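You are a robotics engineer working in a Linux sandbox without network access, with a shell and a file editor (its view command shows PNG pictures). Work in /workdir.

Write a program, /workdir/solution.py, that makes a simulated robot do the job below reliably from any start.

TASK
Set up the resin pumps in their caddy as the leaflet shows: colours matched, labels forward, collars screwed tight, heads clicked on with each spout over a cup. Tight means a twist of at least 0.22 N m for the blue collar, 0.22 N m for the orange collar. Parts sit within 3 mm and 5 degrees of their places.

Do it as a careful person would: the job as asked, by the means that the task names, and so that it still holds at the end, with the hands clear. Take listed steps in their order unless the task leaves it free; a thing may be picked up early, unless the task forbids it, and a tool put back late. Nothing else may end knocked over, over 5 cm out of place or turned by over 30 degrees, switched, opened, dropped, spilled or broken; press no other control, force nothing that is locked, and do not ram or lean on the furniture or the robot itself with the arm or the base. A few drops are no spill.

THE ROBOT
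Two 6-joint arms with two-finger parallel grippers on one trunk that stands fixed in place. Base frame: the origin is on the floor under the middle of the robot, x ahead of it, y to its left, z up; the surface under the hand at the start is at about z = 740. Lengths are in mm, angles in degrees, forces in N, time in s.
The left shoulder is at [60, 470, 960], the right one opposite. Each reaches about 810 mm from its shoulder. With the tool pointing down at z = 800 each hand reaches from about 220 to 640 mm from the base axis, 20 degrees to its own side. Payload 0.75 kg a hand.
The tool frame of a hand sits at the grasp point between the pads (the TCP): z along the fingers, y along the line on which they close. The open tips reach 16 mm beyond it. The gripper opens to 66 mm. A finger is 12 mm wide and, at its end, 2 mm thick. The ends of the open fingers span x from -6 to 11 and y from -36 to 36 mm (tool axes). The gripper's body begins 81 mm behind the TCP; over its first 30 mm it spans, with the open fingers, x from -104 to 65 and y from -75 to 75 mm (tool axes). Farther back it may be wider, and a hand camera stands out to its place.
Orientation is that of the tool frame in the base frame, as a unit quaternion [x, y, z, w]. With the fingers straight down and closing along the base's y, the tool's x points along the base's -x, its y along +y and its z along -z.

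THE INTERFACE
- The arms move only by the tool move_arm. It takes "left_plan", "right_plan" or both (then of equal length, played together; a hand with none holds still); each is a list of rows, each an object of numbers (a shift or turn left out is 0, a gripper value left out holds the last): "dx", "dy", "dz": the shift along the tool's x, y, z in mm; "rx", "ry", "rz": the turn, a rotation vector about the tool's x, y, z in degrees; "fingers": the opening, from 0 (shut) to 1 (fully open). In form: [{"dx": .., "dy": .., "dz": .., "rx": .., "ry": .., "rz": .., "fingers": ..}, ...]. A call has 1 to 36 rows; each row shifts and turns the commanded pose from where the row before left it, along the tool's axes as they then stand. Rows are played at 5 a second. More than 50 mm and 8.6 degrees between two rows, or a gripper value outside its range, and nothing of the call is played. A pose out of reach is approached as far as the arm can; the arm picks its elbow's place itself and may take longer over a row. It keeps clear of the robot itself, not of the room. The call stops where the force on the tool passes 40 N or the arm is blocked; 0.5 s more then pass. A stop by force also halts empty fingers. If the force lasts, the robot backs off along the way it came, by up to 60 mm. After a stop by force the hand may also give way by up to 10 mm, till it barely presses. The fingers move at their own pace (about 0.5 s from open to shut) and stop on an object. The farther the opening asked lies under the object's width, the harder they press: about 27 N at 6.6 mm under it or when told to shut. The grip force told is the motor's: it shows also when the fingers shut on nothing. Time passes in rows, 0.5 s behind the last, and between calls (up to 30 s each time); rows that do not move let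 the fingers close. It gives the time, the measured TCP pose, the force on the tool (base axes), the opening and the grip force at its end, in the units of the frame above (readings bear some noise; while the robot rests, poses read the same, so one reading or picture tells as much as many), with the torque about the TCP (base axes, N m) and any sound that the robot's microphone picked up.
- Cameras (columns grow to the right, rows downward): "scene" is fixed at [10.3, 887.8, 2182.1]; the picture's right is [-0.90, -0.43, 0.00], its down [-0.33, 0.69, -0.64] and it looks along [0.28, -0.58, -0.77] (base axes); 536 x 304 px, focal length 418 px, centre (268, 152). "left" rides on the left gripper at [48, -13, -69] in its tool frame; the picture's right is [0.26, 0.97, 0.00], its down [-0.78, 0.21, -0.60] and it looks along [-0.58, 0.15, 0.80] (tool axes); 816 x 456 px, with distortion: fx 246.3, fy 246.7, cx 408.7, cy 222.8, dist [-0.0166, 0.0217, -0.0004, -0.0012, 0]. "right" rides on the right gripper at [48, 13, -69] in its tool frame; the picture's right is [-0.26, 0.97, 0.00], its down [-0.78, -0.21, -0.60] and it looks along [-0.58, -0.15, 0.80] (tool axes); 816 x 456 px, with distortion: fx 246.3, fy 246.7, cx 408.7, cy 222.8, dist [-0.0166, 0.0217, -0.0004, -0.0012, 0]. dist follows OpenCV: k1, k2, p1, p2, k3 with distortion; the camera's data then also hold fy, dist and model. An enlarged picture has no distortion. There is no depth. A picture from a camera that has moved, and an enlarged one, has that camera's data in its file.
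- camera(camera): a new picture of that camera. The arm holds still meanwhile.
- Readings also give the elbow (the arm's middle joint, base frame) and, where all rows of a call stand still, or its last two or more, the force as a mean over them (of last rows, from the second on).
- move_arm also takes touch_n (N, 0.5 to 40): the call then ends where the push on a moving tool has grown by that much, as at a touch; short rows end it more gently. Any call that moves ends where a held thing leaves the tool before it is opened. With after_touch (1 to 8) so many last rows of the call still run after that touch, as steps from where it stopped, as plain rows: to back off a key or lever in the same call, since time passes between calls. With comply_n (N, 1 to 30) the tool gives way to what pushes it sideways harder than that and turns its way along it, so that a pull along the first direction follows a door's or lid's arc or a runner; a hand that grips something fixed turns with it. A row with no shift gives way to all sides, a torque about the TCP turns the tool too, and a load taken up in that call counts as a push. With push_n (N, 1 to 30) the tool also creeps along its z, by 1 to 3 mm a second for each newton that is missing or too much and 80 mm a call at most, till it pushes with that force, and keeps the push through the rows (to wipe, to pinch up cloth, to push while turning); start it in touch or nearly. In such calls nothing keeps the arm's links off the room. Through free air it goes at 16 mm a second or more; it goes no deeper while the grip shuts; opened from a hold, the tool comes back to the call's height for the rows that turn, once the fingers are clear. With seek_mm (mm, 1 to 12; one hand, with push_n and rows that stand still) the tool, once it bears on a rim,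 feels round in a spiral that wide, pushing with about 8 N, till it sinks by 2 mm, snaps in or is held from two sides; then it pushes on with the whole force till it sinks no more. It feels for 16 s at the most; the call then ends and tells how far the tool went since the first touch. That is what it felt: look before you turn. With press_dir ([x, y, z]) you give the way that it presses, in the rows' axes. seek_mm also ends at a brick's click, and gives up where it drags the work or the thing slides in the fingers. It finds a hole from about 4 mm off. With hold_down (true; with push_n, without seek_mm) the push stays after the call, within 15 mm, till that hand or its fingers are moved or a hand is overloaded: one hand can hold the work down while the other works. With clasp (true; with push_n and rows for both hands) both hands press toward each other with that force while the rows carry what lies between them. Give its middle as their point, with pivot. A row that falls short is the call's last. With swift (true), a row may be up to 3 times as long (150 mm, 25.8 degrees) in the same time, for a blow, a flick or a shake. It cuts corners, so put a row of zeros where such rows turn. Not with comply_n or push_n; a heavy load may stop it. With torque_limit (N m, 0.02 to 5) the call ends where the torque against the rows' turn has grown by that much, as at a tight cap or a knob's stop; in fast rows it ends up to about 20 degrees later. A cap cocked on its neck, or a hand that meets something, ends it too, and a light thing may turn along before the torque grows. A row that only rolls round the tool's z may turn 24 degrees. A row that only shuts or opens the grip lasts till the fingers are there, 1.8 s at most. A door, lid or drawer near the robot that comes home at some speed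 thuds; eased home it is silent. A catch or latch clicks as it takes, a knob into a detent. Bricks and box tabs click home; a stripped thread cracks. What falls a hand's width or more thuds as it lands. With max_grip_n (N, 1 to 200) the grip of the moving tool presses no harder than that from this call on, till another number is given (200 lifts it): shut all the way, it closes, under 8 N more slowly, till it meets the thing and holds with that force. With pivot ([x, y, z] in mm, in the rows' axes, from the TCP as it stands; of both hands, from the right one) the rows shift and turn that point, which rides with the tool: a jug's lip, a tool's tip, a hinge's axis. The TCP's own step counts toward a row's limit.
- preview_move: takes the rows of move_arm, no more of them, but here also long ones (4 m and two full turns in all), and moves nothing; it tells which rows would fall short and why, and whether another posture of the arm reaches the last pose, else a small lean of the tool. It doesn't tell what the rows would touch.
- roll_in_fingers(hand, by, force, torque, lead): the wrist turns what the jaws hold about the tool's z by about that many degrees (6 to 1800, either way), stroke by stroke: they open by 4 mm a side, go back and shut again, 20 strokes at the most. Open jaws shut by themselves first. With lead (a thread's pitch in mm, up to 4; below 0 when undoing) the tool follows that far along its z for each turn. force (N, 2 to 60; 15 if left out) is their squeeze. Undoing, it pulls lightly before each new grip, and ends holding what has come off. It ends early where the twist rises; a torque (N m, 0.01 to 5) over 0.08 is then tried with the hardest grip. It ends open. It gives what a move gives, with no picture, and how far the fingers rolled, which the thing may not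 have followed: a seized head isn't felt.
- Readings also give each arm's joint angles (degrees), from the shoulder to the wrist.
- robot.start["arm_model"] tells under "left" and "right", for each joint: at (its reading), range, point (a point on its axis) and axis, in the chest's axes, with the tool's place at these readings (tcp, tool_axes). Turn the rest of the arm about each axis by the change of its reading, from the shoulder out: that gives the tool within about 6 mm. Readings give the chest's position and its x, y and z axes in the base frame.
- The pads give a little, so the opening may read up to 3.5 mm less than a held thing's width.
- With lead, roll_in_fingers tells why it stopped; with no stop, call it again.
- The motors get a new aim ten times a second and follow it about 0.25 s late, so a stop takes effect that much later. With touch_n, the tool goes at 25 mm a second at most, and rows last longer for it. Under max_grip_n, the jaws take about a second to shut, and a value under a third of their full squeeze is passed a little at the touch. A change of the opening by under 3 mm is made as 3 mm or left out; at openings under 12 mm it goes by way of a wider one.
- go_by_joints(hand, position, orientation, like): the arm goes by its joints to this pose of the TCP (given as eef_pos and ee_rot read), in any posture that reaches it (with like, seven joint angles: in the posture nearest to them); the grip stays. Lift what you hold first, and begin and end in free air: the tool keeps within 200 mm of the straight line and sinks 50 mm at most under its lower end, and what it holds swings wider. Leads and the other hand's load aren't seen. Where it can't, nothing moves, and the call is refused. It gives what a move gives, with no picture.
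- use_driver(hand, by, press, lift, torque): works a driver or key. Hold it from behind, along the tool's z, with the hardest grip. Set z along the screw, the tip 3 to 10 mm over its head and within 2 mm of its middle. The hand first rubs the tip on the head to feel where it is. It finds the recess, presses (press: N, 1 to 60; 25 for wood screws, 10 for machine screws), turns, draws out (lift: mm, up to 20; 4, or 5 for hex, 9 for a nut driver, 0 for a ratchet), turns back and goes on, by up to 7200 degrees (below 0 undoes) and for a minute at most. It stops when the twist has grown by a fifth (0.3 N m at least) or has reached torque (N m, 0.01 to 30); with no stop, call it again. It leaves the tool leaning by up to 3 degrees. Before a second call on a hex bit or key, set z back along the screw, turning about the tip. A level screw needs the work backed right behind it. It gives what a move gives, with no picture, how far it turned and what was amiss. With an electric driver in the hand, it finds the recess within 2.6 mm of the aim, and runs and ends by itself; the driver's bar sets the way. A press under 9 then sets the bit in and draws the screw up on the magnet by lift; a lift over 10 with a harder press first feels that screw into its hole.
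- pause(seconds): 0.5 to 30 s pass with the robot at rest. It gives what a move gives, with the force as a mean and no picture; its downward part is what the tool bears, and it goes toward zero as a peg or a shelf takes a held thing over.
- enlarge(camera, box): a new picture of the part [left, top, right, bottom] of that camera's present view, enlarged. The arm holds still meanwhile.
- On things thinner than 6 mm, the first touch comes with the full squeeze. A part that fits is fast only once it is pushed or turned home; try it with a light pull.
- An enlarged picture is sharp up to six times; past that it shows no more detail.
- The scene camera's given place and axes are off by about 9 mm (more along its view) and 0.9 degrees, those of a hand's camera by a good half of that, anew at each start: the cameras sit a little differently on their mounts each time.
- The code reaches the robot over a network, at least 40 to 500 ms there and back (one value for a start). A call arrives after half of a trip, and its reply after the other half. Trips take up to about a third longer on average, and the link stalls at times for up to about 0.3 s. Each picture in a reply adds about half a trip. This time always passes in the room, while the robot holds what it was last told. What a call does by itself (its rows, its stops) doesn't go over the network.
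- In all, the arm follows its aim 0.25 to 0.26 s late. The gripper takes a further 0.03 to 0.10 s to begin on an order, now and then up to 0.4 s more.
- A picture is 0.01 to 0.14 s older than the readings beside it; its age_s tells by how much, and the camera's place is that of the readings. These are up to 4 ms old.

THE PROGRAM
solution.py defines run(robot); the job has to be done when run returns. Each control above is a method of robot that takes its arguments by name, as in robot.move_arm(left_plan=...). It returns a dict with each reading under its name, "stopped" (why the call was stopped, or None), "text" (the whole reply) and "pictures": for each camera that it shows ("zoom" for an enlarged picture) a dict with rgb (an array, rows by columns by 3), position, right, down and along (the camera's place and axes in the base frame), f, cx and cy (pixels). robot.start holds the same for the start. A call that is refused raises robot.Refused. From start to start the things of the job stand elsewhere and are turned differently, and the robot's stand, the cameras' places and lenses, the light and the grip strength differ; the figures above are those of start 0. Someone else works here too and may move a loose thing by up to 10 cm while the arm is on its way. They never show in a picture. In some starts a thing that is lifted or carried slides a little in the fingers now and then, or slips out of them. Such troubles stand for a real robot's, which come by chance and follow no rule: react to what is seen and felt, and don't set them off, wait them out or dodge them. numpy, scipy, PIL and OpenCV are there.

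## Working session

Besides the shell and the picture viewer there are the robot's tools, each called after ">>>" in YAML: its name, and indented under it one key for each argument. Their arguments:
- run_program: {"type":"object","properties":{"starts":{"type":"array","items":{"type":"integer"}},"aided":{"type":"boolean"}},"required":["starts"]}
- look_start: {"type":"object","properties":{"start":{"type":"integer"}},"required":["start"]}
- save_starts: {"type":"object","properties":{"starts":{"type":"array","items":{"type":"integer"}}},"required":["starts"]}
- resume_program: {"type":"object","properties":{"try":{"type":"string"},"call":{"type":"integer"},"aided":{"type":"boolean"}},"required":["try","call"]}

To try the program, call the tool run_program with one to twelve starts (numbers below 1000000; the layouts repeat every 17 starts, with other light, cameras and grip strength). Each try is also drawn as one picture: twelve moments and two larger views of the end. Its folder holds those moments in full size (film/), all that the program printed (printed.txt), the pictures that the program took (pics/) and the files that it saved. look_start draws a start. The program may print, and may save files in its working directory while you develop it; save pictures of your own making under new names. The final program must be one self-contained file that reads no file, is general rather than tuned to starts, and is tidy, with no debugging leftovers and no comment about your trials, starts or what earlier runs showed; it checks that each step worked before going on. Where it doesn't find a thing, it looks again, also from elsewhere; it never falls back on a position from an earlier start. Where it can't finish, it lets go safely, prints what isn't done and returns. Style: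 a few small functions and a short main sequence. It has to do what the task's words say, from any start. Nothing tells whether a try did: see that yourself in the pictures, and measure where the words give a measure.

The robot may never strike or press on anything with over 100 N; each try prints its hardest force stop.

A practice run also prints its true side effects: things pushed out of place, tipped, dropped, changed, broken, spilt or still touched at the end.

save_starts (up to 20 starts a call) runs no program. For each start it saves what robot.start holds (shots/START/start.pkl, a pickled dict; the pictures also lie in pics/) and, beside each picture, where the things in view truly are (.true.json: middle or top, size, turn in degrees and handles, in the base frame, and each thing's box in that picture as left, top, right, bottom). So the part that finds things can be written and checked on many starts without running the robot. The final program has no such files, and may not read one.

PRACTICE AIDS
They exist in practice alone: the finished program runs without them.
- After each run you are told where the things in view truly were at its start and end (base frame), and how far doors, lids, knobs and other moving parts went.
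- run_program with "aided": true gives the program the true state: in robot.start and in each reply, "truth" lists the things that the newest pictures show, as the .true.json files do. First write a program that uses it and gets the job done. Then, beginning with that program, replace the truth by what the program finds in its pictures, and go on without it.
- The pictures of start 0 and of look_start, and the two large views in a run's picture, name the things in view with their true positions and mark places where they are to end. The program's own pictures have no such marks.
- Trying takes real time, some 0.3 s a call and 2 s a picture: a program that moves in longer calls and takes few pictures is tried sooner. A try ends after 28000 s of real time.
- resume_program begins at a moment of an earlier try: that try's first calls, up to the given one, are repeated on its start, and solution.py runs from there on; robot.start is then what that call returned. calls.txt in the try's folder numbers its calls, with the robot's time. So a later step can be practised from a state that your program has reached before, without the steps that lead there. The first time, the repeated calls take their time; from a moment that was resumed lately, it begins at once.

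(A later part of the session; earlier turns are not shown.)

>>> run_program:
  starts: [34,37,38,39,43,48,49,50,36,41,42,44]
  aided: true

```text
start 34: the program ran to its end; ended at 1328 s after 758 calls; force stops 0; side effects: none; picture: runs/029_start34/film.png
truly, at the start (base frame, mm): pump caddy middle [482.0, -96.0, 760.0], turned -165.0 degrees; square resin bottle middle [627.0, 120.0, 812.0], turned -43.0 degrees; blue pump middle [621.0, -404.0, 830.0], turned -87.0 degrees; dosing cup middle [490.0, 148.0, 769.0], turned -107.0 degrees; square hardener bottle middle [512.0, 238.0, 812.0], turned -83.0 degrees; orange pump middle [616.0, -324.0, 830.0], turned -87.0 degrees; dosing cup middle [399.0, 272.0, 756.0], turned 65.0 degrees; blue collar middle [421.0, -298.0, 754.0], turned 157.0 degrees; blue pump head middle [514.0, -355.0, 771.0], turned 93.0 degrees; orange collar middle [432.0, -445.0, 755.0], turned 174.0 degrees; orange pump head middle [537.0, -470.0, 753.0], turned -111.0 degrees; bottle board middle [531.0, 173.0, 744.0], turned -97.0 degrees; pump board middle [543.0, -368.0, 806.0], turned -87.0 degrees
truly, at the end (base frame, mm): pump caddy middle [347.0, -79.0, 760.0], turned 178.0 degrees; square resin bottle middle [401.0, -109.0, 820.0], turned 177.0 degrees; dosing cup middle [406.0, -48.0, 777.0], turned -122.0 degrees; square hardener bottle middle [291.0, -105.0, 820.0], turned 177.0 degrees; dosing cup middle [295.0, -44.0, 777.0], turned 134.0 degrees; blue collar middle [401.0, -109.0, 880.0], turned 49.0 degrees; blue pump head middle [402.0, -83.0, 921.0], turned 180.0 degrees; orange collar middle [291.0, -105.0, 880.0], turned -40.0 degrees; orange pump head middle [293.0, -80.0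, 921.0], turned 178.0 degrees; pump board middle [542.0, -368.0, 806.0], turned -86.0 degrees
All done.

start 37: the program ran to its end; ended at 1497 s after 880 calls; force stops 0; side effects: none; picture: runs/029_start37/film.png
truly, at the start (base frame, mm): pump caddy middle [537.0, -101.0, 760.0], turned -89.0 degrees; square resin bottle middle [479.0, 187.0, 812.0], turned 87.0 degrees; blue pump middle [598.0, -381.0, 830.0], turned -86.0 degrees; dosing cup middle [462.0, 64.0, 769.0], turned -40.0 degrees; square hardener bottle middle [619.0, 232.0, 812.0], turned 50.0 degrees; orange pump middle [594.0, -301.0, 830.0], turned -86.0 degrees; dosing cup middle [371.0, 195.0, 756.0], turned 50.0 degrees; blue collar middle [421.0, -449.0, 754.0], turned -71.0 degrees; blue pump head middle [501.0, -381.0, 760.0], turned -71.0 degrees; orange collar middle [514.0, -271.0, 757.0], turned -67.0 degrees; orange pump head middle [496.0, -408.0, 771.0], turned 94.0 degrees; bottle board middle [507.0, 154.0, 744.0], turned -97.0 degrees; pump board middle [521.0, -346.0, 806.0], turned -86.0 degrees
truly, at the end (base frame, mm): pump caddy middle [325.0, -86.0, 760.0], turned -172.0 degrees; square resin bottle middle [383.0, -106.0, 820.0], turned -174.0 degrees; dosing cup middle [377.0, -45.0, 777.0], turned -33.0 degrees; square hardener bottle middle [274.0, -121.0, 820.0], turned -173.0 degrees; dosing cup middle [266.0, -61.0, 777.0], turned 75.0 degrees; blue collar middle [383.0, -106.0, 880.0], turned -31.0 degrees; blue pump head middle [380.0, -81.0, 921.0], turned -172.0 degrees; orange collar middle [274.0, -121.0, 880.0], turned 45.0 degrees; orange pump head middle [271.0, -95.0, 921.0], turned -172.0 degrees; pump board middle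 [524.0, -344.0, 806.0], turned -88.0 degrees
the fingers did not get hold of the orange collar
All done.

start 38: the program ran to its end; ended at 1588 s after 776 calls; force stops 0; side effects: none; picture: runs/029_start38/film.png
truly, at the start (base frame, mm): pump caddy middle [536.0, -50.0, 760.0], turned -10.0 degrees; square resin bottle middle [586.0, 122.0, 812.0], turned 122.0 degrees; blue pump middle [621.0, -330.0, 830.0], turned -85.0 degrees; dosing cup middle [423.0, 140.0, 769.0], turned 19.0 degrees; square hardener bottle middle [529.0, 219.0, 812.0], turned -13.0 degrees; orange pump middle [614.0, -250.0, 830.0], turned -85.0 degrees; dosing cup middle [435.0, 273.0, 769.0], turned -27.0 degrees; blue collar middle [562.0, -188.0, 755.0], turned -146.0 degrees; blue pump head middle [491.0, -297.0, 758.0], turned 94.0 degrees; orange collar middle [420.0, -234.0, 755.0], turned -176.0 degrees; orange pump head middle [519.0, -359.0, 771.0], turned 95.0 degrees; bottle board middle [512.0, 212.0, 744.0], turned -102.0 degrees; pump board middle [542.0, -296.0, 806.0], turned -85.0 degrees
truly, at the end (base frame, mm): pump caddy middle [344.0, -71.0, 760.0], turned -178.0 degrees; square resin bottle middle [400.0, -97.0, 820.0], turned -179.0 degrees; dosing cup middle [399.0, -36.0, 777.0], turned -29.0 degrees; square hardener bottle middle [290.0, -100.0, 820.0], turned -179.0 degrees; orange pump middle [290.0, -101.0, 842.0], turned -89.0 degrees; dosing cup middle [290.0, -39.0, 777.0], turned -33.0 degrees; blue collar middle [400.0, -97.0, 880.0], turned -38.0 degrees; blue pump head middle [399.0, -71.0, 921.0], turned -178.0 degrees; orange collar middle [290.0, -100.0, 880.0], turned -23.0 degrees; orange pump head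 middle [290.0, -75.0, 921.0], turned -180.0 degrees; pump board middle [541.0, -297.0, 806.0], turned -85.0 degrees; bottle board middle [512.0, 212.0, 744.0], turned -102.0 degrees
the blue collar is not screwed tight
All done.

start 39: the program ran to its end; ended at 1323 s after 732 calls; force stops 0; side effects: none; picture: runs/029_start39/film.png
truly, at the start (base frame, mm): pump caddy middle [518.0, -95.0, 760.0], turned -90.0 degrees; square resin bottle middle [664.0, 181.0, 768.0], turned -8.0 degrees; blue pump middle [570.0, -397.0, 830.0], turned -88.0 degrees; dosing cup middle [460.0, 141.0, 769.0], turned 104.0 degrees; square hardener bottle middle [470.0, 251.0, 812.0], turned -117.0 degrees; orange pump middle [568.0, -317.0, 830.0], turned -88.0 degrees; dosing cup middle [563.0, 91.0, 769.0], turned 45.0 degrees; blue collar middle [520.0, -268.0, 757.0], turned -35.0 degrees; blue pump head middle [378.0, -377.0, 752.0], turned 174.0 degrees; orange collar middle [609.0, -450.0, 754.0], turned 21.0 degrees; orange pump head middle [441.0, -513.0, 752.0], turned -67.0 degrees; pump board middle [494.0, -359.0, 806.0], turned -88.0 degrees; bottle board middle [467.0, 161.0, 744.0], turned -71.0 degrees
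truly, at the end (base frame, mm): pump caddy middle [341.0, -80.0, 760.0], turned 177.0 degrees; square resin bottle middle [394.0, -111.0, 820.0], turned 177.0 degrees; blue pump middle [394.0, -110.0, 842.0], turned -48.0 degrees; dosing cup middle [399.0, -50.0, 777.0], turned 96.0 degrees; square hardener bottle middle [284.0, -105.0, 820.0], turned 177.0 degrees; orange pump middle [284.0, -106.0, 842.0], turned -61.0 degrees; dosing cup middle [289.0, -43.0, 777.0], turned 15.0 degrees; blue collar middle [394.0, -111.0, 880.0], turned -15.0 degrees; blue pump head middle [396.0, -84.0, 921.0], turned 176.0 degrees; orange collar middle [284.0, -105.0, 880.0], turned 82.0 degrees; orange pump head middle [286.0, -79.0, 921.0], turned 177.0 degrees; pump board middle [494.0, -359.0, 806.0], turned -88.0 degrees
All done.

start 43: the program ran to its end; ended at 1271 s after 750 calls; force stops 0; side effects: none; picture: runs/029_start43/film.png
truly, at the start (base frame, mm): pump caddy middle [584.0, -39.0, 760.0], turned 20.0 degrees; square resin bottle middle [550.0, 172.0, 812.0], turned 172.0 degrees; blue pump middle [632.0, -344.0, 830.0], turned -97.0 degrees; dosing cup middle [442.0, 242.0, 756.0], turned 117.0 degrees; square hardener bottle middle [651.0, 312.0, 809.0], turned -133.0 degrees; orange pump middle [641.0, -265.0, 830.0], turned -97.0 degrees; dosing cup middle [523.0, 307.0, 769.0], turned -54.0 degrees; blue collar middle [466.0, -394.0, 754.0], turned -111.0 degrees; blue pump head middle [535.0, -278.0, 771.0], turned 83.0 degrees; orange collar middle [462.0, -236.0, 757.0], turned 99.0 degrees; orange pump head middle [500.0, -330.0, 758.0], turned -127.0 degrees
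truly, at the end (base frame, mm): pump caddy middle [326.0, -64.0, 760.0], turned -174.0 degrees; square resin bottle middle [384.0, -87.0, 820.0], turned -176.0 degrees; blue pump middle [384.0, -87.0, 842.0], turned -80.0 degrees; dosing cup middle [380.0, -25.0, 777.0], turned -110.0 degrees; square hardener bottle middle [275.0, -97.0, 820.0], turned -175.0 degrees; dosing cup middle [268.0, -34.0, 777.0], turned -90.0 degrees; blue collar middle [384.0, -87.0, 880.0], turned -113.0 degrees; blue pump head middle [380.0, -61.0, 921.0], turned -173.0 degrees; orange collar middle [275.0, -97.0, 880.0], turned 68.0 degrees; orange pump head middle [272.0, -72.0, 921.0], turned -173.0 degrees; pump board middle [566.0, -313.0, 806.0], turned -91.0 degrees
the fingers did not get hold of the orange collar
the fingers did not get hold of the orange collar
the fingers did not get hold of the orange collar
All done.

start 48: the program ran to its end; ended at 1461 s after 867 calls; force stops 0; side effects: none; picture: runs/029_start48/film.png
truly, at the start (base frame, mm): pump caddy middle [564.0, -98.0, 760.0], turned -110.0 degrees; square resin bottle middle [593.0, 119.0, 812.0], turned -13.0 degrees; blue pump middle [605.0, -387.0, 830.0], turned -81.0 degrees; dosing cup middle [407.0, 82.0, 769.0], turned -62.0 degrees; square hardener bottle middle [604.0, 245.0, 812.0], turned 53.0 degrees; orange pump middle [593.0, -308.0, 830.0], turned -81.0 degrees; dosing cup middle [499.0, 251.0, 769.0], turned 75.0 degrees; blue collar middle [544.0, -366.0, 757.0], turned 169.0 degrees; blue pump head middle [619.0, -442.0, 753.0], turned 125.0 degrees; orange collar middle [456.0, -304.0, 757.0], turned -81.0 degrees; orange pump head middle [463.0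, -448.0, 758.0], turned -112.0 degrees; bottle board middle [505.0, 155.0, 744.0], turned -88.0 degrees; pump board middle [525.0, -359.0, 806.0], turned -81.0 degrees
truly, at the end (base frame, mm): pump caddy middle [336.0, -93.0, 760.0], turned 179.0 degrees; square resin bottle middle [391.0, -122.0, 820.0], turned 179.0 degrees; dosing cup middle [391.0, -60.0, 777.0], turned -51.0 degrees; square hardener bottle middle [280.0, -120.0, 820.0], turned 178.0 degrees; dosing cup middle [283.0, -60.0, 777.0], turned 60.0 degrees; blue collar middle [391.0, -122.0, 880.0], turned -167.0 degrees; blue pump head middle [391.0, -96.0, 921.0], turned 179.0 degrees; orange collar middle [280.0, -120.0, 880.0], turned -92.0 degrees; orange pump head middle [280.0, -94.0, 921.0], turned 180.0 degrees; pump board middle [525.0, -359.0, 806.0], turned -82.0 degrees
the left arm was stopped: stopped in row 7 (left hand): the held thing left the tool; the commanded pose is now the measured one
All done.

start 49: the program ran to its end; ended at 1488 s after 808 calls; force stops 0; side effects: none; picture: runs/029_start49/film.png
truly, at the start (base frame, mm): pump caddy middle [517.0, -94.0, 760.0], turned -91.0 degrees; square resin bottle middle [668.0, 106.0, 791.0], turned -91.0 degrees; blue pump middle [603.0, -383.0, 830.0], turned -90.0 degrees; dosing cup middle [484.0, 243.0, 769.0], turned -18.0 degrees; square hardener bottle middle [614.0, 188.0, 812.0], turned -86.0 degrees; orange pump middle [602.0, -303.0, 830.0], turned -90.0 degrees; dosing cup middle [531.0, 63.0, 769.0], turned -89.0 degrees; blue collar middle [635.0, -234.0, 753.0], turned -159.0 degrees; blue pump head middle [357.0, -311.0, 752.0], turned 144.0 degrees; orange collar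 middle [592.0, -436.0, 757.0], turned 109.0 degrees; orange pump head middle [505.0, -456.0, 752.0], turned 31.0 degrees; pump board middle [528.0, -343.0, 806.0], turned -90.0 degrees; bottle board middle [505.0, 146.0, 744.0], turned -88.0 degrees
truly, at the end (base frame, mm): pump caddy middle [323.0, -92.0, 760.0], turned 174.0 degrees; square resin bottle middle [375.0, -126.0, 820.0], turned 174.0 degrees; dosing cup middle [271.0, -54.0, 777.0], turned -66.0 degrees; square hardener bottle middle [266.0, -115.0, 820.0], turned 173.0 degrees; orange pump middle [266.0, -115.0, 842.0], turned -67.0 degrees; dosing cup middle [382.0, -65.0, 777.0], turned -111.0 degrees; blue collar middle [375.0, -126.0, 880.0], turned 174.0 degrees; blue pump head middle [378.0, -100.0, 921.0], turned 174.0 degrees; orange collar middle [266.0, -115.0, 880.0], turned 0.0 degrees; orange pump head middle [269.0, -90.0, 921.0], turned 173.0 degrees; pump board middle [532.0, -345.0, 806.0], turned -88.0 degrees
the blue collar does not get to its place
All done.

start 50: the program ran to its end; ended at 894 s after 497 calls; force stops 2, the hardest at 40 N; side effects: none; picture: runs/029_start50/film.png
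truly, at the start (base frame, mm): pump caddy middle [503.0, -78.0, 760.0], turned 170.0 degrees; square resin bottle middle [496.0, 193.0, 812.0], turned -126.0 degrees; blue pump middle [624.0, -395.0, 830.0], turned -92.0 degrees; dosing cup middle [516.0, 83.0, 769.0], turned -123.0 degrees; square hardener bottle middle [590.0, 238.0, 812.0], turned -140.0 degrees; orange pump middle [626.0, -315.0, 830.0], turned -92.0 degrees; dosing cup middle [384.0, 135.0, 756.0], turned -75.0 degrees; blue collar middle [559.0, -343.0, 757.0], turned -42.0 degrees; blue pump head middle [391.0, -250.0, 752.0], turned -18.0 degrees; orange collar middle [432.0, -375.0, 754.0], turned -140.0 degrees; orange pump head middle [510.0, -446.0, 754.0], turned 43.0 degrees; pump board middle [550.0, -353.0, 806.0], turned -92.0 degrees; bottle board middle [525.0, 152.0, 744.0], turned -92.0 degrees
truly, at the end (base frame, mm): pump caddy middle [331.0, -75.0, 760.0], turned 176.0 degrees; square resin bottle middle [384.0, -107.0, 820.0], turned 176.0 degrees; blue pump middle [657.0, -377.0, 755.0], turned 109.0 degrees; dosing cup middle [516.0, 83.0, 769.0], turned -123.0 degrees; square hardener bottle middle [275.0, -99.0, 820.0], turned 176.0 degrees; orange pump middle [635.0, -316.0, 830.0], turned -86.0 degrees; dosing cup middle [384.0, 135.0, 756.0], turned -75.0 degrees; blue collar middle [571.0, -350.0, 757.0], turned -38.0 degrees; blue pump head middle [391.0, -250.0, 752.0], turned -18.0 degrees; orange collar middle [437.0, -384.0, 753.0], turned -153.0 degrees; orange pump head middle [481.0, -500.0, 749.0], turned -57.0 degrees; pump board middle [563.0, -360.0, 806.0], turned -87.0 degrees
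the right hand ran into something
the right hand ran into something
cannot find the blue pump
cannot find the blue pump
Not done: blue pump in its bottle, orange pump in its bottle, blue collar tight, orange collar tight, blue head clicked on, orange head clicked on, cup under the blue spout, cup under the orange spout, last look

start 36: the program ran to its end; ended at 1286 s after 731 calls; force stops 0; side effects: none; picture: runs/029_start36/film.png
truly, at the start (base frame, mm): pump caddy middle [625.0, -94.0, 760.0], turned -103.0 degrees; square resin bottle middle [670.0, 126.0, 812.0], turned 176.0 degrees; blue pump middle [642.0, -388.0, 830.0], turned -93.0 degrees; dosing cup middle [456.0, 58.0, 769.0], turned -93.0 degrees; square hardener bottle middle [610.0, 238.0, 812.0], turned -111.0 degrees; orange pump middle [647.0, -308.0, 830.0], turned -93.0 degrees; dosing cup middle [497.0, 142.0, 769.0], turned 81.0 degrees; blue collar middle [634.0, -446.0, 757.0], turned 133.0 degrees; blue pump head middle [501.0, -327.0, 758.0], turned -123.0 degrees; orange collar middle [458.0, -250.0, 754.0], turned -85.0 degrees; orange pump head middle [558.0, -413.0, 758.0], turned 108.0 degrees; bottle board middle [562.0, 154.0, 744.0], turned -90.0 degrees; pump board middle [570.0, -343.0, 806.0], turned -93.0 degrees
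truly, at the end (base frame, mm): pump caddy middle [330.0, -70.0, 760.0], turned -179.0 degrees; square resin bottle middle [385.0, -98.0, 820.0], turned -178.0 degrees; dosing cup middle [386.0, -35.0, 777.0], turned 179.0 degrees; square hardener bottle middle [276.0, -100.0, 820.0], turned -179.0 degrees; dosing cup middle [276.0, -38.0, 777.0], turned 49.0 degrees; blue collar middle [385.0, -98.0, 880.0], turned 170.0 degrees; blue pump head middle [385.0, -71.0, 921.0], turned 180.0 degrees; orange collar middle [276.0, -100.0, 880.0], turned -99.0 degrees; orange pump head middle [275.0, -73.0, 921.0], turned -179.0 degrees; pump board middle [569.0, -343.0, 806.0], turned -94.0 degrees
the left hand was stopped
All done.

start 41: the program ran to its end; ended at 819 s after 498 calls; force stops 2, the hardest at 42 N; side effects: none; picture: runs/029_start41/film.png
truly, at the start (base frame, mm): pump caddy middle [518.0, -95.0, 760.0], turned -90.0 degrees; square resin bottle middle [618.0, 80.0, 812.0], turned 1.0 degrees; blue pump middle [593.0, -394.0, 830.0], turned -86.0 degrees; dosing cup middle [474.0, 147.0, 769.0], turned -172.0 degrees; square hardener bottle middle [571.0, 215.0, 812.0], turned -114.0 degrees; orange pump middle [588.0, -314.0, 830.0], turned -86.0 degrees; dosing cup middle [457.0, 255.0, 769.0], turned -179.0 degrees; blue collar middle [625.0, -253.0, 753.0], turned -168.0 degrees; blue pump head middle [537.0, -407.0, 758.0], turned 180.0 degrees; orange collar middle [401.0, -379.0, 755.0], turned 128.0 degrees; orange pump head middle [454.0, -493.0, 753.0], turned -16.0 degrees; pump board middle [516.0, -359.0, 806.0], turned -86.0 degrees; bottle board middle [538.0, 168.0, 744.0], turned -91.0 degrees
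truly, at the end (base frame, mm): pump caddy middle [329.0, -75.0, 760.0], turned 179.0 degrees; square resin bottle middle [384.0, -104.0, 820.0], turned 179.0 degrees; blue pump middle [384.0, -102.0, 842.0], turned -29.0 degrees; dosing cup middle [474.0, 147.0, 769.0], turned -172.0 degrees; square hardener bottle middle [273.0, -101.0, 820.0], turned 179.0 degrees; orange pump middle [545.0, -311.0, 757.0], turned -79.0 degrees; dosing cup middle [457.0, 255.0, 769.0], turned -179.0 degrees; blue collar middle [616.0, -246.0, 753.0], turned 165.0 degrees; blue pump head middle [520.0, -399.0, 758.0], turned 179.0 degrees; orange collar middle [372.0, -375.0, 749.0], turned 137.0 degrees; orange pump head middle [452.0, -499.0, 750.0], turned -19.0 degrees; pump board middle [499.0, -354.0, 806.0], turned -85.0 degrees
the right hand ran into something
the fingers did not get hold of the orange pump
the fingers did not get hold of the orange pump
the fingers did not get hold of the orange pump
Not done: orange pump in its bottle, blue collar tight, orange collar tight, blue head clicked on, orange head clicked on, cup under the blue spout, cup under the orange spout, last look

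start 42: the program ran to its end; ended at 1528 s after 869 calls; force stops 0; side effects: none; picture: runs/029_start42/film.png
truly, at the start (base frame, mm): pump caddy middle [518.0, -95.0, 760.0], turned -90.0 degrees; square resin bottle middle [599.0, 62.0, 812.0], turned 75.0 degrees; blue pump middle [587.0, -401.0, 830.0], turned -91.0 degrees; dosing cup middle [472.0, 66.0, 769.0], turned -104.0 degrees; square hardener bottle middle [531.0, 345.0, 768.0], turned -89.0 degrees; orange pump middle [589.0, -321.0, 830.0], turned -91.0 degrees; dosing cup middle [371.0, 257.0, 756.0], turned -96.0 degrees; blue collar middle [406.0, -361.0, 757.0], turned -135.0 degrees; blue pump head middle [514.0, -355.0, 768.0], turned -118.0 degrees; orange collar middle [465.0, -261.0, 757.0], turned 126.0 degrees; orange pump head middle [427.0, -524.0, 752.0], turned 102.0 degrees; pump board middle [513.0, -360.0, 806.0], turned -91.0 degrees; bottle board middle [518.0, 150.0, 744.0], turned -90.0 degrees
truly, at the end (base frame, mm): pump caddy middle [330.0, -65.0, 760.0], turned 173.0 degrees; square resin bottle middle [382.0, -99.0, 820.0], turned 172.0 degrees; dosing cup middle [390.0, -40.0, 777.0], turned -121.0 degrees; square hardener bottle middle [272.0, -87.0, 820.0], turned 173.0 degrees; dosing cup middle [280.0, -27.0, 777.0], turned 5.0 degrees; blue collar middle [382.0, -99.0, 880.0], turned 93.0 degrees; blue pump head middle [386.0, -74.0, 921.0], turned 171.0 degrees; orange collar middle [272.0, -87.0, 880.0], turned 144.0 degrees; orange pump head middle [275.0, -60.0, 921.0], turned 172.0 degrees; pump board middle [505.0, -360.0, 806.0], turned -91.0 degrees
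the caddy is not where it was
All done.

start 44: the program ran to its end; ended at 1047 s after 603 calls; force stops 1, the hardest at 40 N; side effects: none; picture: runs/029_start44/film.png
truly, at the start (base frame, mm): pump caddy middle [547.0, -99.0, 760.0], turned -93.0 degrees; square resin bottle middle [470.0, 165.0, 812.0], turned -145.0 degrees; blue pump middle [589.0, -403.0, 830.0], turned -86.0 degrees; dosing cup middle [405.0, 74.0, 769.0], turned 103.0 degrees; square hardener bottle middle [551.0, 252.0, 812.0], turned 139.0 degrees; orange pump middle [584.0, -323.0, 830.0], turned -86.0 degrees; dosing cup middle [437.0, 282.0, 756.0], turned -168.0 degrees; blue collar middle [619.0, -269.0, 754.0], turned -168.0 degrees; blue pump head middle [413.0, -385.0, 758.0], turned 19.0 degrees; orange collar middle [399.0, -290.0, 757.0], turned 70.0 degrees; orange pump head middle [559.0, -497.0, 753.0], turned 20.0 degrees; bottle board middle [501.0, 157.0, 744.0], turned -80.0 degrees; pump board middle [512.0, -368.0, 806.0], turned -86.0 degrees
truly, at the end (base frame, mm): pump caddy middle [322.0, -77.0, 760.0], turned -179.0 degrees; square resin bottle middle [381.0, -109.0, 824.0], turned -179.0 degrees; blue pump middle [606.0, -359.0, 755.0], turned -55.0 degrees; dosing cup middle [405.0, 74.0, 769.0], turned 103.0 degrees; square hardener bottle middle [266.0, -106.0, 820.0], turned -179.0 degrees; orange pump middle [589.0, -324.0, 830.0], turned -83.0 degrees; dosing cup middle [437.0, 282.0, 756.0], turned -168.0 degrees; blue collar middle [620.0, -269.0, 754.0], turned -164.0 degrees; blue pump head middle [421.0, -395.0, 758.0], turned 22.0 degrees; orange collar middle [403.0, -301.0, 757.0], turned 72.0 degrees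; orange pump head middle [569.0, -504.0, 752.0], turned 14.0 degrees; pump board middle [520.0, -373.0, 806.0], turned -83.0 degrees
the right hand ran into something
cannot find the blue pump
cannot find the blue pump
cannot find the blue pump
Not done: blue pump in its bottle, orange pump in its bottle, blue collar tight, orange collar tight, blue head clicked on, orange head clicked on, cup under the blue spout, cup under the orange spout, last look
```

```bash
cd /workdir; cat dev/lg dev/ls_; for s in 50 41 44; do grep -n "ran into" runs/029_start$s/log.txt | head -3; done; n=$(grep -n "ran into" runs/029_start50/log.txt | head -1 | cut -d: -f1); sed -n "$((n-45)),$((n+3))p" runs/029_start50/log.txt | cut -c1-200
```

```text
#!/bin/bash
# lg run from to : compact log
awk -v a=${2:-0} -v b=${3:-99999} '{n=substr($1,2)+0} n>=a && n<=b' /workdir/runs/$1/log.txt | grep -v 'settle\|>> ease\|>> refit' | sed -e 's/ t[0-9]*\]/]/; s/move_arm //; s/  */ /g; s/\[ /[/g; s/ {} / /; s/ err / /; s/fused //' | cut -c1-${W:-170}
#!/bin/bash
# ls_ run [from] [to] : outline of a log
awk -v a=${2:-0} -v b=${3:-99999} '{n=substr($1,2)+0} n>=a && n<=b' /workdir/runs/$1/log.txt | grep -E 'Error|>> (install|tighten|hand_over|wiggle|recover|drag|scan|click|aim)|<< (plan|ease|refit)|!! (install|tighten|bring|click|aim)|SITS|real|sound|heard|click' | sed -e 's/ t[0-9]*\]/]/; s/  */ /g; s/\[ /[/g; s/>> //; s/<< //; s/ cpu .*//; s/ease_down/ease/' | cut -c1-${W:-150} | awk '{k=$2; if (k=="scan" && last=="scan") next; last=k; if (k=="install"||k=="tighten"||k=="!!") printf "\n"; printf "%s ", $0}'; echo
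457:[220 t399] !! settle the right hand ran into something
458:[220 t399] !! set_down the right hand ran into something
459:[220 t399] !! install the right hand ran into something
638:[313 t522] !! settle the right hand ran into something
639:[313 t522] !! set_down the right hand ran into something
640:[313 t522] !! install the right hand ran into something
558:[271 t478] !! settle the right hand ran into something
559:[271 t478] !! set_down the right hand ran into something
560:[271 t478] !! install the right hand ran into something
[200 t365] SITS blue pump [374.7 -11.    0.3  -0. ]
[200 t365] >> plan_transfer blue pump  8
[200 t365] << plan 0.6 right w8.0 h330 lean-50 at[ 0.  0. 27.] None [ 385.3 -106.7  883.2] cpu 0.1
[200 t365] >> pick_up blue pump  
[201 t368]     move_arm right 13 {} [610.5, -427.4, 930.0] F [-9.6, 2.1, 0.5] w 28.0  
[201 t368] << settle 1.0
[202 t368] PIC 70 right f 984
[202 t368]   fused blue pump q 0.98 seen 0.57 chi 4 err [ 2.2  2.4 -1.5] tilt 0/0 yaw -91/-92
[203 t370]     move_arm right 5 {} [617.4, -413.3, 916.4] F [-9.8, 1.7, 1.1] w 28.0  
[203 t370] << settle 0.4
[204 t370] PIC 71 right f 1049
[204 t370]   fused blue pump q 0.98 seen 0.78 chi 1 err [ 2.2  2.4 -1.6] tilt 0/0 yaw -91/-92
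[204 t370] << settle 0.5
[205 t372]     move_arm right 5 {} [627.6, -398.3, 899.4] F [-10.5, 1.4, 2.0] w 28.0  
[205 t372] << settle 1.4
[205 t372]       fine [-0.   0.7  0.8] z 896.5
[206 t374]     move_arm right 3 {} [628.7, -397.2, 901.1] F [-4.3, -0.3, 1.7] w 28.0  
[206 t374]       fine [-0.9 -0.2 -0.5] z 898.1
[207 t375]     move_arm right 3 {} [627.6, -397.6, 900.0] F [-6.3, 1.1, 0.4] w 28.0  
[208 t376]     move_arm right 2 {'max_grip_n': 200} [628.1, -397.3, 900.7] F [-5.7, -0.1, 1.9] w 4.4  
[209 t380]     move_arm right 17 {} [625.0, -396.4, 1032.4] F [0.5, -0.3, -5.5] w 4.0  
[210 t380] PIC 72 right f 1041
[210 t380]   fused blue pump q 0.86 seen 0.13 chi 1 err [ 2.2  2.6 -3.7] tilt 1/1 yaw -91/-91
[210 t380] >> set_down right 
[211 t384]     move_arm right 16 {} [385.8, -106.8, 1054.3] F [6.9, 4.7, -0.3] w 4.0  
[212 t384] PIC 73 right f 1092
[212 t384]   fused blue pump q 1.00 seen 0.20 chi 4 err [ 2.3  5.5 -0.2] tilt 3/2 yaw -34/-34
[212 t384] >> call_watcher right  
[213 t389]     move_arm left 18 {} [366.4, -53.1, 964.3] F [-6.4, 8.2, -0.2] w 65.6  
[214 t389] PIC 74 right f 1113
[214 t389]   fused blue pump q 0.99 seen 0.20 chi 1 err [2.4 8.1 1. ] tilt 5/2 yaw -34/-33
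[215 t389] PIC 75 left f 278
[215 t389] >> refit  blue pump
[215 t389] << refit 0
[215 t389]   fused blue bottle q 0.78 seen 0.25 chi 3 err [ 1.1 -0.2 -0.8] tilt 0/0 yaw -4/176
[216 t392]     move_arm right 4 {} [388.0, -109.4, 1051.2] F [-9.0, -6.5, -3.1] w 4.0  
[217 t394]     move_arm right 3 {} [386.6, -107.9, 1051.3] F [10.7, 5.8, 0.8] w 4.0  
[217 t394] << settle 1.7
[218 t394] PIC 76 right f 1224
[218 t394]   fused blue pump q 0.96 seen 0.21 chi 0 err [ 3.6  7.7 -0.8] tilt 1/6 yaw -34/-33
[219 t394] PIC 77 left f 279
[219 t394] >> refit  blue pump
[219 t394] << refit 0
[219 t394]   fused blue bottle q 0.81 seen 0.24 chi 1 err [ 1.2 -0.4 -0.9] tilt 0/0 yaw -4/176
[220 t399]     move_arm right 15 {} [367.5, -77.5, 1000.1] F [-1.3, -0.3, -0.4] w 3.6  stopped in row 15 (right hand): the force on the tool passed its limit at 40 N (the readings are from after the s
[220 t399] !! settle the right hand ran into something
[220 t399] !! set_down the right hand ran into something
[220 t399] !! install the right hand ran into something
[220 t399] 
```

```bash
cd /workdir; cat src/c_arm.py
```

```text
# ---------------------------------------------------------------- the arms

UPPER_ARM, FOREARM, HAND = (59.55, 300.0), 300.0, 199.7
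JOINT_LIMITS = np.array([[-120, -100, 6, -171, -101, -171], [120, 66, 174, 171, 122, 171]])
JOINT_PLAY = np.array([0.24, 0.65, 0.34, 0.08, 0.1, 0.25])
JOINT_STIFFNESS = np.radians([43, 265, 227, 78, 37, 10.4])
FULL_OPENING = 66.0
FLANGE = turn("y", 90)
FELL_SHORT = "out of reach"


class Arm:
    """One arm, with the errors of its joint readings as unknowns of the filter.

    Each joint has a fixed offset and one that wanders with the posture, and
    shoulder, elbow and wrist sag under the weight that they hold out.
    """
    OFFSET, WANDER, SAG = [0.8, 1.0, 1.2, 2.5, 2.5, 2.5], [0.08, 0.12, 0.12, 0.2, 0.2, 0.2], [0.5] * 3

    def __init__(self, name, side):
        self.name, self.side = name, side
        self.shoulder = np.array([60.0, 470 * side, 960])
        self.block = world.enrol(self, self.OFFSET + self.WANDER + self.SAG)
        self.errors = np.zeros(15)
        right, along = np.array([0.2555 * side, 0.9668, 0]), unit(np.array([-0.5763, 0.1523 * side, 0.8029]))
        right = unit(right - along * (along @ right))
        self.mount = shift(47.7, -12.6 * side, -68.9)
        self.mount[:3, :3] = np.c_[right, np.cross(along, right), along]
        self.camera = Frame(self, self.mount, spread(4.5, 0.5))
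        self.hand = Thing("hand", hand_pieces(side, FULL_OPENING))
        self.hand.put(np.eye(4), np.zeros(6))
        self.hand.parent, self.opening = self, FULL_OPENING
        self.held = self.width = self.readings = self.grey = None
        self.play, self.lead = JOINT_PLAY, np.zeros(6)
        self.note(world.robot.start)

    def links(self, q):
        """The frames of the six joints and of the tool, at angles q or a stack of them."""
        q = np.moveaxis(q, -1, 0)
        waist = shift(*self.shoulder) @ turn("z", q[0])
        shoulder = waist @ turn("y", q[1])
        elbow = shoulder @ shift(UPPER_ARM[0], 0, UPPER_ARM[1]) @ turn("y", q[2] - 90)
        roll = elbow @ shift(FOREARM) @ turn("x", q[3])
        bend = roll @ turn("y", q[4])
        spin = bend @ turn("x", q[5])
        return waist, shoulder, elbow, roll, bend, spin, spin @ shift(HAND) @ FLANGE

    def forward(self, q):
        return self.links(q)[-1]

    def inverse(self, T, bend):
        """The joint angles for tool poses T with the wrist bent to that side (1 or -1)."""
        x, y, z = np.moveaxis(T[..., :3, 3] - HAND * T[..., :3, 2] - self.shoulder, -1, 0)
        upper, span = np.hypot(*UPPER_ARM), np.sqrt(x * x + y * y + z * z)
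        with np.errstate(invalid="ignore"):
            lift = np.arccos((upper ** 2 + span ** 2 - FOREARM ** 2) / (2 * upper * span))
            fold = np.arccos((span ** 2 - upper ** 2 - FOREARM ** 2) / (2 * upper * FOREARM))
        rise = np.arctan2(z, np.hypot(x, y)) + lift
        waist, pitch = np.degrees(np.arctan2(y, x)), np.degrees(fold - rise)
        shoulder = np.degrees(np.arctan2(*UPPER_ARM[::-1]) - rise)
        M = turn("y", -pitch) @ turn("z", -waist) @ T @ FLANGE.T
        wrist = [np.arctan2(bend * M[..., 1, 0], -bend * M[..., 2, 0]), bend * np.arccos(M[..., 0, 0].clip(-1, 1)),
                 np.arctan2(bend * M[..., 0, 1], bend * M[..., 0, 2])]
        return np.stack([waist, shoulder, pitch + 90 - shoulder, *np.degrees(wrist)], -1)

    def error_map(self, q):
        """How the unknowns make up the error of each joint reading."""
        links = self.links(q)
        lever = [(links[-1][:3, 3] - links[j][:3, 3]) @ np.cross(links[j][:3, 1], UP) for j in (1, 2, 4)]
        sag = np.zeros((6, 3))
        sag[(1, 2, 4), (0, 1, 2)] = np.divide(lever, (600, 400, HAND))
        return np.c_[np.eye(6), np.eye(6), sag]

    def joints(self):
        """The true joint angles, as far as they are known."""
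        return self.readings + self.to_joints @ self.errors

    def pose(self):
        if self.true_pose is None:
            self.true_pose = self.forward(self.joints()) @ self.leftover
        return self.true_pose

    def screws(self, at=(0, 0, 0)):
        """How a degree of each joint shifts this point and turns the tool, in base axes."""
        links = shift(*np.negative(at)) @ self.links(self.joints())
        return np.transpose([adjoint(T)[:, axis] for T, axis in zip(links, (5, 4, 4, 3, 4, 3))])

    def jacobian(self):
        J = np.zeros((6, len(world.covariance)))
        J[:, self.block] = self.screws() @ self.to_joints
        return J

    def nudge(self, step):
        self.errors, self.true_pose = self.errors + step, None

    def note(self, reply):
        """Takes in the readings of a reply."""
        angles = np.delete(reply[self.name + "_joint angles"], 2) * np.array([-self.side, 1, 1] + [-self.side, 1, -self.side])
        if self.readings is not None:
            self.let_wander(norm(angles - self.readings))
        self.readings, self.to_joints = angles, self.error_map(angles)
        self.force, self.torque = np.array(reply[self.name + "_force"]), np.array(reply[self.name + "_ft_torque"])
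        if abs(reply[self.name + "_gripper_width"] - self.opening) > 0.3:
            self.opening = reply[self.name + "_gripper_width"]
            self.hand.shape(hand_pieces(self.side, self.opening))
        T = shift(*reply[self.name + "_eef_pos"])
        T[:3, :3] = Rotation.from_quat(reply[self.name + "_ee_rot"]).as_matrix()
        self.note_pose(T)

    def note_pose(self, T):
        self.leftover, self.true_pose = inv(self.forward(self.readings)) @ T, None

    def let_wander(self, travel):
        keep, P = np.exp(-travel / 90), world.covariance
        rows = np.arange(6, 12) + self.block.start
        P[rows, :] *= keep
        P[:, rows] *= keep
        P[rows, rows] += (1 - keep ** 2) * np.square(self.WANDER)
        self.errors[6:12] *= keep

    def friction(self):
        """How far the aim must lead each joint to move it; the shoulder needs more the more it bears."""
        load = self.to_joints[1, 12] * (1.2 if self.held and self.held.kind == "bottle" else 1)
        return self.play * (1, 0.25 + 0.85 * load, 1, 1, 1, 1)

    def learn_play(self, lead, moved, short):
        """After a move: how far the aim now leads each joint, and how much lead a joint needs to turn back."""
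        turned = (lead * self.lead < -self.friction() ** 2 / 2) & (norm(moved) < 15)
        self.play = self.play + 0.15 * turned * np.clip(short * np.sign(lead), -0.4, 0.4)
        self.play = np.clip(self.play, 0.6 * JOINT_PLAY, 1.6 * JOINT_PLAY)
        self.lead = np.clip(np.where(np.abs(moved) > 0.15, 2 * lead, lead + short), -self.friction(), self.friction())

    def other(self):
        return next(arm for arm in world.arms if arm is not self)


def command(name, **arguments):
    """Calls a control of the robot and takes in its readings."""
    try:
        reply = getattr(world.robot, name)(**arguments)
    except world.robot.Refused as refusal:
        raise Trouble(f"{name} was refused: {refusal}") from None
    for arm in world.arms:
        arm.note(reply)
    world.snaps += "snap" in str(reply.get("heard"))
    return reply


def rows_through(poses, mm, degrees):
    """Rows for move_arm that lead along the poses in steps no longer than given."""
    steps = np.array([untwist(inv(A) @ B) for A, B in zip(poses, poses[1:])])
    time = np.r_[0, np.cumsum(np.maximum(norm(steps[:, :3], axis=1) / mm, norm(steps[:, 3:], axis=1) / degrees) + 1e-6)]
    marks = np.interp(np.linspace(0, time[-1], int(time[-1]) + 2), time, np.arange(len(poses)))
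    stops = [poses[k] @ twist(steps[k] * (mark - k)) for mark in marks for k in [min(int(mark), len(steps) - 1)]]
    return [dict(zip(("dx", "dy", "dz", "rx", "ry", "rz"), untwist(inv(A) @ B).tolist()))
            for A, B in zip(stops, stops[1:])]


def play(arm, aims, mm, degrees, opening=None, **options):
    """Takes the arm's aim through these joint angles, counted from the first; gives why it stopped, if it did."""
    rows = rows_through(arm.forward(np.array(aims)), mm, degrees) + [{}] * 2
    if opening is not None:
        rows[0]["fingers"] = float(np.clip(opening / FULL_OPENING, 0, 1))
    for first in range(0, len(rows), 36):
        reply = command("move_arm", **{arm.name + "_plan": rows[first:first + 36]}, **options)
        if reply["stopped"] or FELL_SHORT in reply["text"]:
            arm.lead = np.zeros(6)
            return reply["stopped"] or FELL_SHORT


def follow(arm, path, mm=35, degrees=8, **options):
    """Moves through these joint angles, leading each joint by its play; gives why it stopped."""
    start, readings, lead = arm.joints(), arm.readings, arm.lead
    aims, reached = [readings + lead], start
    for q in path:
        moves = np.abs(q - reached) > arm.play / 4
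        lead, reached = np.where(moves, np.sign(q - reached) * arm.friction(), lead), np.where(moves, q, reached)
        aims.append(reached - start + readings + lead - (arm.error_map(q) - arm.to_joints) @ arm.errors)
    stopped = play(arm, aims, mm, degrees, **options)
    if not stopped:
        arm.learn_play(lead, arm.readings - readings, aims[-1] - lead - arm.readings)
    return stopped


def strain_by(arm, change):
    """Changes the aim of each joint by so much, so that a tool that is held up presses more or less."""
    return play(arm, [arm.readings, arm.readings + change], 5, 2)


def bend_wrist(arm, side):
    """Bends a wrist that has stalled straight, to this side if the robot can follow that."""
    for bend, roll in itertools.product((14 * side, -14 * side), (0, 8, -8, 20, -20, 45, -45)):
        aims = [arm.readings, arm.readings + (0, 0, 0, roll, bend - arm.readings[4], -roll)]
        rows = rows_through(arm.forward(np.array(aims)), 35, 8)
        if "short" not in world.robot.preview_move(**{arm.name + "_plan": rows})["text"]:
            return play(arm, aims, 35, 8)


def straight_path(arm, start, goal):
    """The joint angles that take the tool straight from joint angles start to pose goal."""
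    T = arm.forward(start)
    way = untwist(inv(T) @ goal)
    count = int(norm(way[:3]) / 5 + norm(way[3:]) / 3) + 1
    path = arm.inverse(np.array([T @ twist(way * (k + 1) / count) for k in range(count)]), np.sign(start[4]))
    smooth = np.abs(np.diff(np.vstack([start, path]), axis=0)).max() < 30
    if not (smooth and np.all((path > JOINT_LIMITS[0] - 3) & (path < JOINT_LIMITS[1] + 3))):
        raise Trouble(f"the {arm.name} arm cannot go straight there")
    return path


def slide(arm, goal, mm=15, **options):
    """Moves the tool straight to a pose; gives why it stopped on the way, if it did."""
    return follow(arm, straight_path(arm, arm.joints(), goal @ inv(arm.leftover)), mm, 6, **options)


def settle(arm, goal, tolerance, point=(0, 0, 0), tries=6, blocked=np.inf):
    """Corrects the pose till this point of the tool is where goal puts it; gives the distance that is left."""
    for done in range(tries + 1):
        miss = norm(carry(arm.pose(), point) - carry(goal, point))
        there = miss < tolerance and norm(untwist(inv(goal) @ arm.pose())[3:]) < max(tolerance, 1.5)
        if there or done == tries or done > 1 and miss > blocked:
            return miss
        if slide(arm, goal, 10):
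            raise Trouble(f"the {arm.name} hand ran into something")


def fine_step(arm, point, move, rotation=(0, 0, 0), weights=(4, 4, 4), sinking=False):
    """Joint angles that move a point of the tool a little by the wrist alone, or by the sinking shoulder too.

    Waist and elbow stay as they are, since they start with a jerk.
    """
    slopes, weights = arm.screws(carry(arm.pose(), point)[0]), np.r_[weights, 1, 1, 1]
    used, step = [1, 3, 4, 5] if sinking else [3, 4, 5], np.zeros(6)
    step[used] = np.linalg.lstsq(weights[:, None] * slopes[:, used], weights * np.r_[move, rotation], None)[0]
    step[1] = max(step[1], 0)
    return arm.joints() + step


def centre(arm, goal):
    """Brings the tool's axis through the origin of goal, by the wrist alone."""
    for _ in range(3):
        miss = goal[:3, 3] - arm.pose()[:3, 3]
        if norm(miss @ arm.pose()[:3, :2]) > 1.2:
            follow(arm, [fine_step(arm, (0, 0, 0), 0.8 * miss)])


def relax(arm):
    """Gives way to whatever the hand pushes against."""
    command("move_arm", **{arm.name + "_plan": [{}] * 6}, comply_n=1)
    arm.lead = np.zeros(6)


def set_fingers(arm, opening, **options):
    rows = [{"fingers": float(np.clip(opening / FULL_OPENING, 0, 1))}, {}]
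    command("move_arm", **{arm.name + "_plan": rows}, **options)
```

```bash
cd /workdir/dev; cat w2.py; python3 w2.py 029_start50 74 75 76 77; diff /tmp/src_027/i_hands.py ../src/i_hands.py | head -150
```

```text
from off import *
run=sys.argv[1];ims=[]
for n in map(int,sys.argv[2:]):
    p=pic(run,n);ims.append(draw(p))
mont(ims,'/workdir/v/a.png',3,600)
2a3,6
> HEADROOM = {"bottle": 4, "pump": 4, "collar": 7.5, "head": 7.5, "cup": 4}  # how far above its place a thing may bear
> NUDGED = np.array([1, 1, 0.1, 0.1, 0.1, 0.5])  # how far the work may have shifted a thing that stands in it
> 
> 
26c30
<         if -7 < arm.opening - width < 5:
---
>         if -7 < arm.opening - width < 8:
64c68,73
<     close_on(arm, thing, pose, width, options.q[0][grip])
---
>     try:
>         close_on(arm, thing, pose, width, options.q[0][grip])
>     except Trouble:
>         options.grips.costs[:, options.grips.widths == width] += 1
>         raise
>     thing.taken_from = thing.pose()
82a92,99
> def landmarks(base):
>     """The things that show where a base is: with a pump, also its bottle and the collar that is screwed onto that."""
>     if base.kind != "pump":
>         return [base]
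>     collar = world.one("collar", base.colour)
>     return [world.one("bottle", base.colour), base] + [collar] * collar.fast
> 
> 
90c107
<         seen = confirm(pictures[1], thing) or seen or refit(pictures[1], thing)
---
>         seen = confirm(pictures[1], thing) or refit(pictures[1], thing) or seen
93,96c110,114
<     if place.base and not sum(confirm(picture, place.base) for picture in pictures):
<         before = place.base.pose()
<         if not recognise(arm.other() if watched else arm, place.base) or has_moved(place.base, before):
<             raise Trouble(f"the {place.base} is not where it was")
---
>     if place.base and not sum(confirm(picture, mark) for picture in pictures for mark in landmarks(place.base)):
>         base = landmarks(place.base)[0]
>         before = base.pose()
>         if not recognise(arm.other() if watched else arm, base) or has_moved(base, before):
>             raise Trouble(f"the {base} is not where it was")
99,100c117,120
< def call_watcher(arm, spot):
<     """Brings the other hand's camera to look at a spot from the side; tells whether it could."""
---
> def call_watcher(arm, place, directions):
>     """Brings the other hand's camera to look at a place from a side not yet listed, and lists it; tells whether it could."""
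>     spot = place.pose()[:3, 3] + 20 * UP
>     unlike = directions + [spot - arm.camera.pose()[:3, 3]]
102c122,125
<         return bool(look([arm.other()], spot, 160, 65, [spot - arm.camera.pose()[:3, 3]], arm.held))
---
>         watcher = look([arm.other()], spot, 160, 65, unlike, arm.held, place.heights[0])
>         directions.append(spot - watcher.camera.pose()[:3, 3])
>         landmarks(place.base)[0].loosen(NUDGED)
>         return True
141a165,168
> def askew(thing, place):
>     return angle_between(thing.pose()[:3, 2], place.pose()[:3, 2]) > 8
> 
> 
143c170
<     """Carries the held thing to above its place, anew if it swings in the fingers; gives the turn in which it will sit."""
---
>     """Carries the held thing to above its place; gives the turn in which it will sit."""
145,156c172,180
<     for _ in range(3):
<         grips = Grips(inv(thing.local)[None], [arm.width], place.extra[:, None])
<         options = Options(arm, thing, place.pose(), place.heights[0], grips)
<         options.costs += detour(arm.joints(), options.q[2])
<         heading = next(options.ranked(), None)
<         if heading is None:
<             raise Trouble(f"the {thing} cannot be set down as it is held")
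<         make_way(arm)
<         go(arm, options.q[2][heading])
<         check_grip(arm)
<         if angle_between(thing.pose()[:3, 2], place.pose()[:3, 2]) < 8:
<             break
---
>     grips = Grips(inv(thing.local)[None], [arm.width], place.extra[:, None])
>     options = Options(arm, thing, place.pose(), place.heights[0], grips)
>     options.costs += detour(options, arm.joints(), options.q[2])
>     heading = next(options.ranked(), None)
>     if heading is None:
>         raise Trouble(f"the {thing} cannot be set down as it is held")
>     make_way(arm)
>     go(arm, options.q[2][heading])
>     check_grip(arm)
159a184,200
> def lower(arm, place, heading, watched):
>     """Lowers the held thing into its place, looking at both on the way; if it catches, lifts it again and gives False."""
>     thing = arm.held
>     for height in place.heights:
>         compare(arm, place, watched)
>         if askew(thing, place):
>             return False
>         goal = shift(z=height) @ place.pose() @ heading @ inv(thing.local)
>         settle(arm, goal, 2.5, carry(thing.local, -height * UP), tries=2, blocked=8)
>     compare(arm, place, watched)
>     above = ease_down(arm, place.pose() @ heading @ inv(thing.local), thing.local[:3, 3], height - 10)
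>     if above < HEADROOM[thing.kind] or not place.base:
>         return True
>     slide(arm, shift(z=place.heights[0] - above) @ arm.pose(), 10)
>     return False
> 
> 
161,163c202,203
<     """Lowers the held thing into its place, looking at both on the way."""
<     thing, heading = arm.held, bring_over(arm, place)
<     watched = place.base and call_watcher(arm, place.pose()[:3, 3] + 20 * UP)
---
>     """Sets the held thing down in its place; starts anew, watched from another side, if it turns in the fingers or catches."""
>     thing, directions = arm.held, []
166,176c206,208
< 
<     def goal():
<         return place.pose() @ heading @ inv(thing.local)
< 
<     for heights in (place.heights, place.heights[-1:], place.heights[-1:]):
<         for height in heights:
<             compare(arm, place, watched)
<             settle(arm, shift(z=height) @ goal(), 2.5, carry(thing.local, -height * UP), tries=2, blocked=8)
<         compare(arm, place, watched)
<         above = ease_down(arm, goal(), thing.local[:3, 3], height - 10)
<         if above < 4 or not place.base:
---
>     for _ in range(4):
>         heading = bring_over(arm, place)
>         if not askew(thing, place) and lower(arm, place, heading, place.base and call_watcher(arm, place, directions)):
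179d210
<         slide(arm, shift(z=height - above) @ arm.pose())
210,211c241,245
<     cost, options, grip, second, place = plan_transfer(thing, goal)
<     if not np.isfinite(cost):
---
>     for padding in (PADDING, 1):
>         cost, options, grip, second, place = plan_transfer(thing, goal, padding)
>         if np.isfinite(cost):
>             break
>     else:
223c257
<     """Lifts what the hand holds and stands it in a free place."""
---
>     """Lifts what the hand holds and leaves it in a free place or where it came from, as low as the hand can go."""
227c261,262
<     for place in rest_places(thing):
---
>     places = [*rest_places(thing), Place(thing, None, thing.taken_from, (LIFT[thing.kind], 10))]
>     for spare, place in itertools.product((0, 5, 12, 30), places):
```

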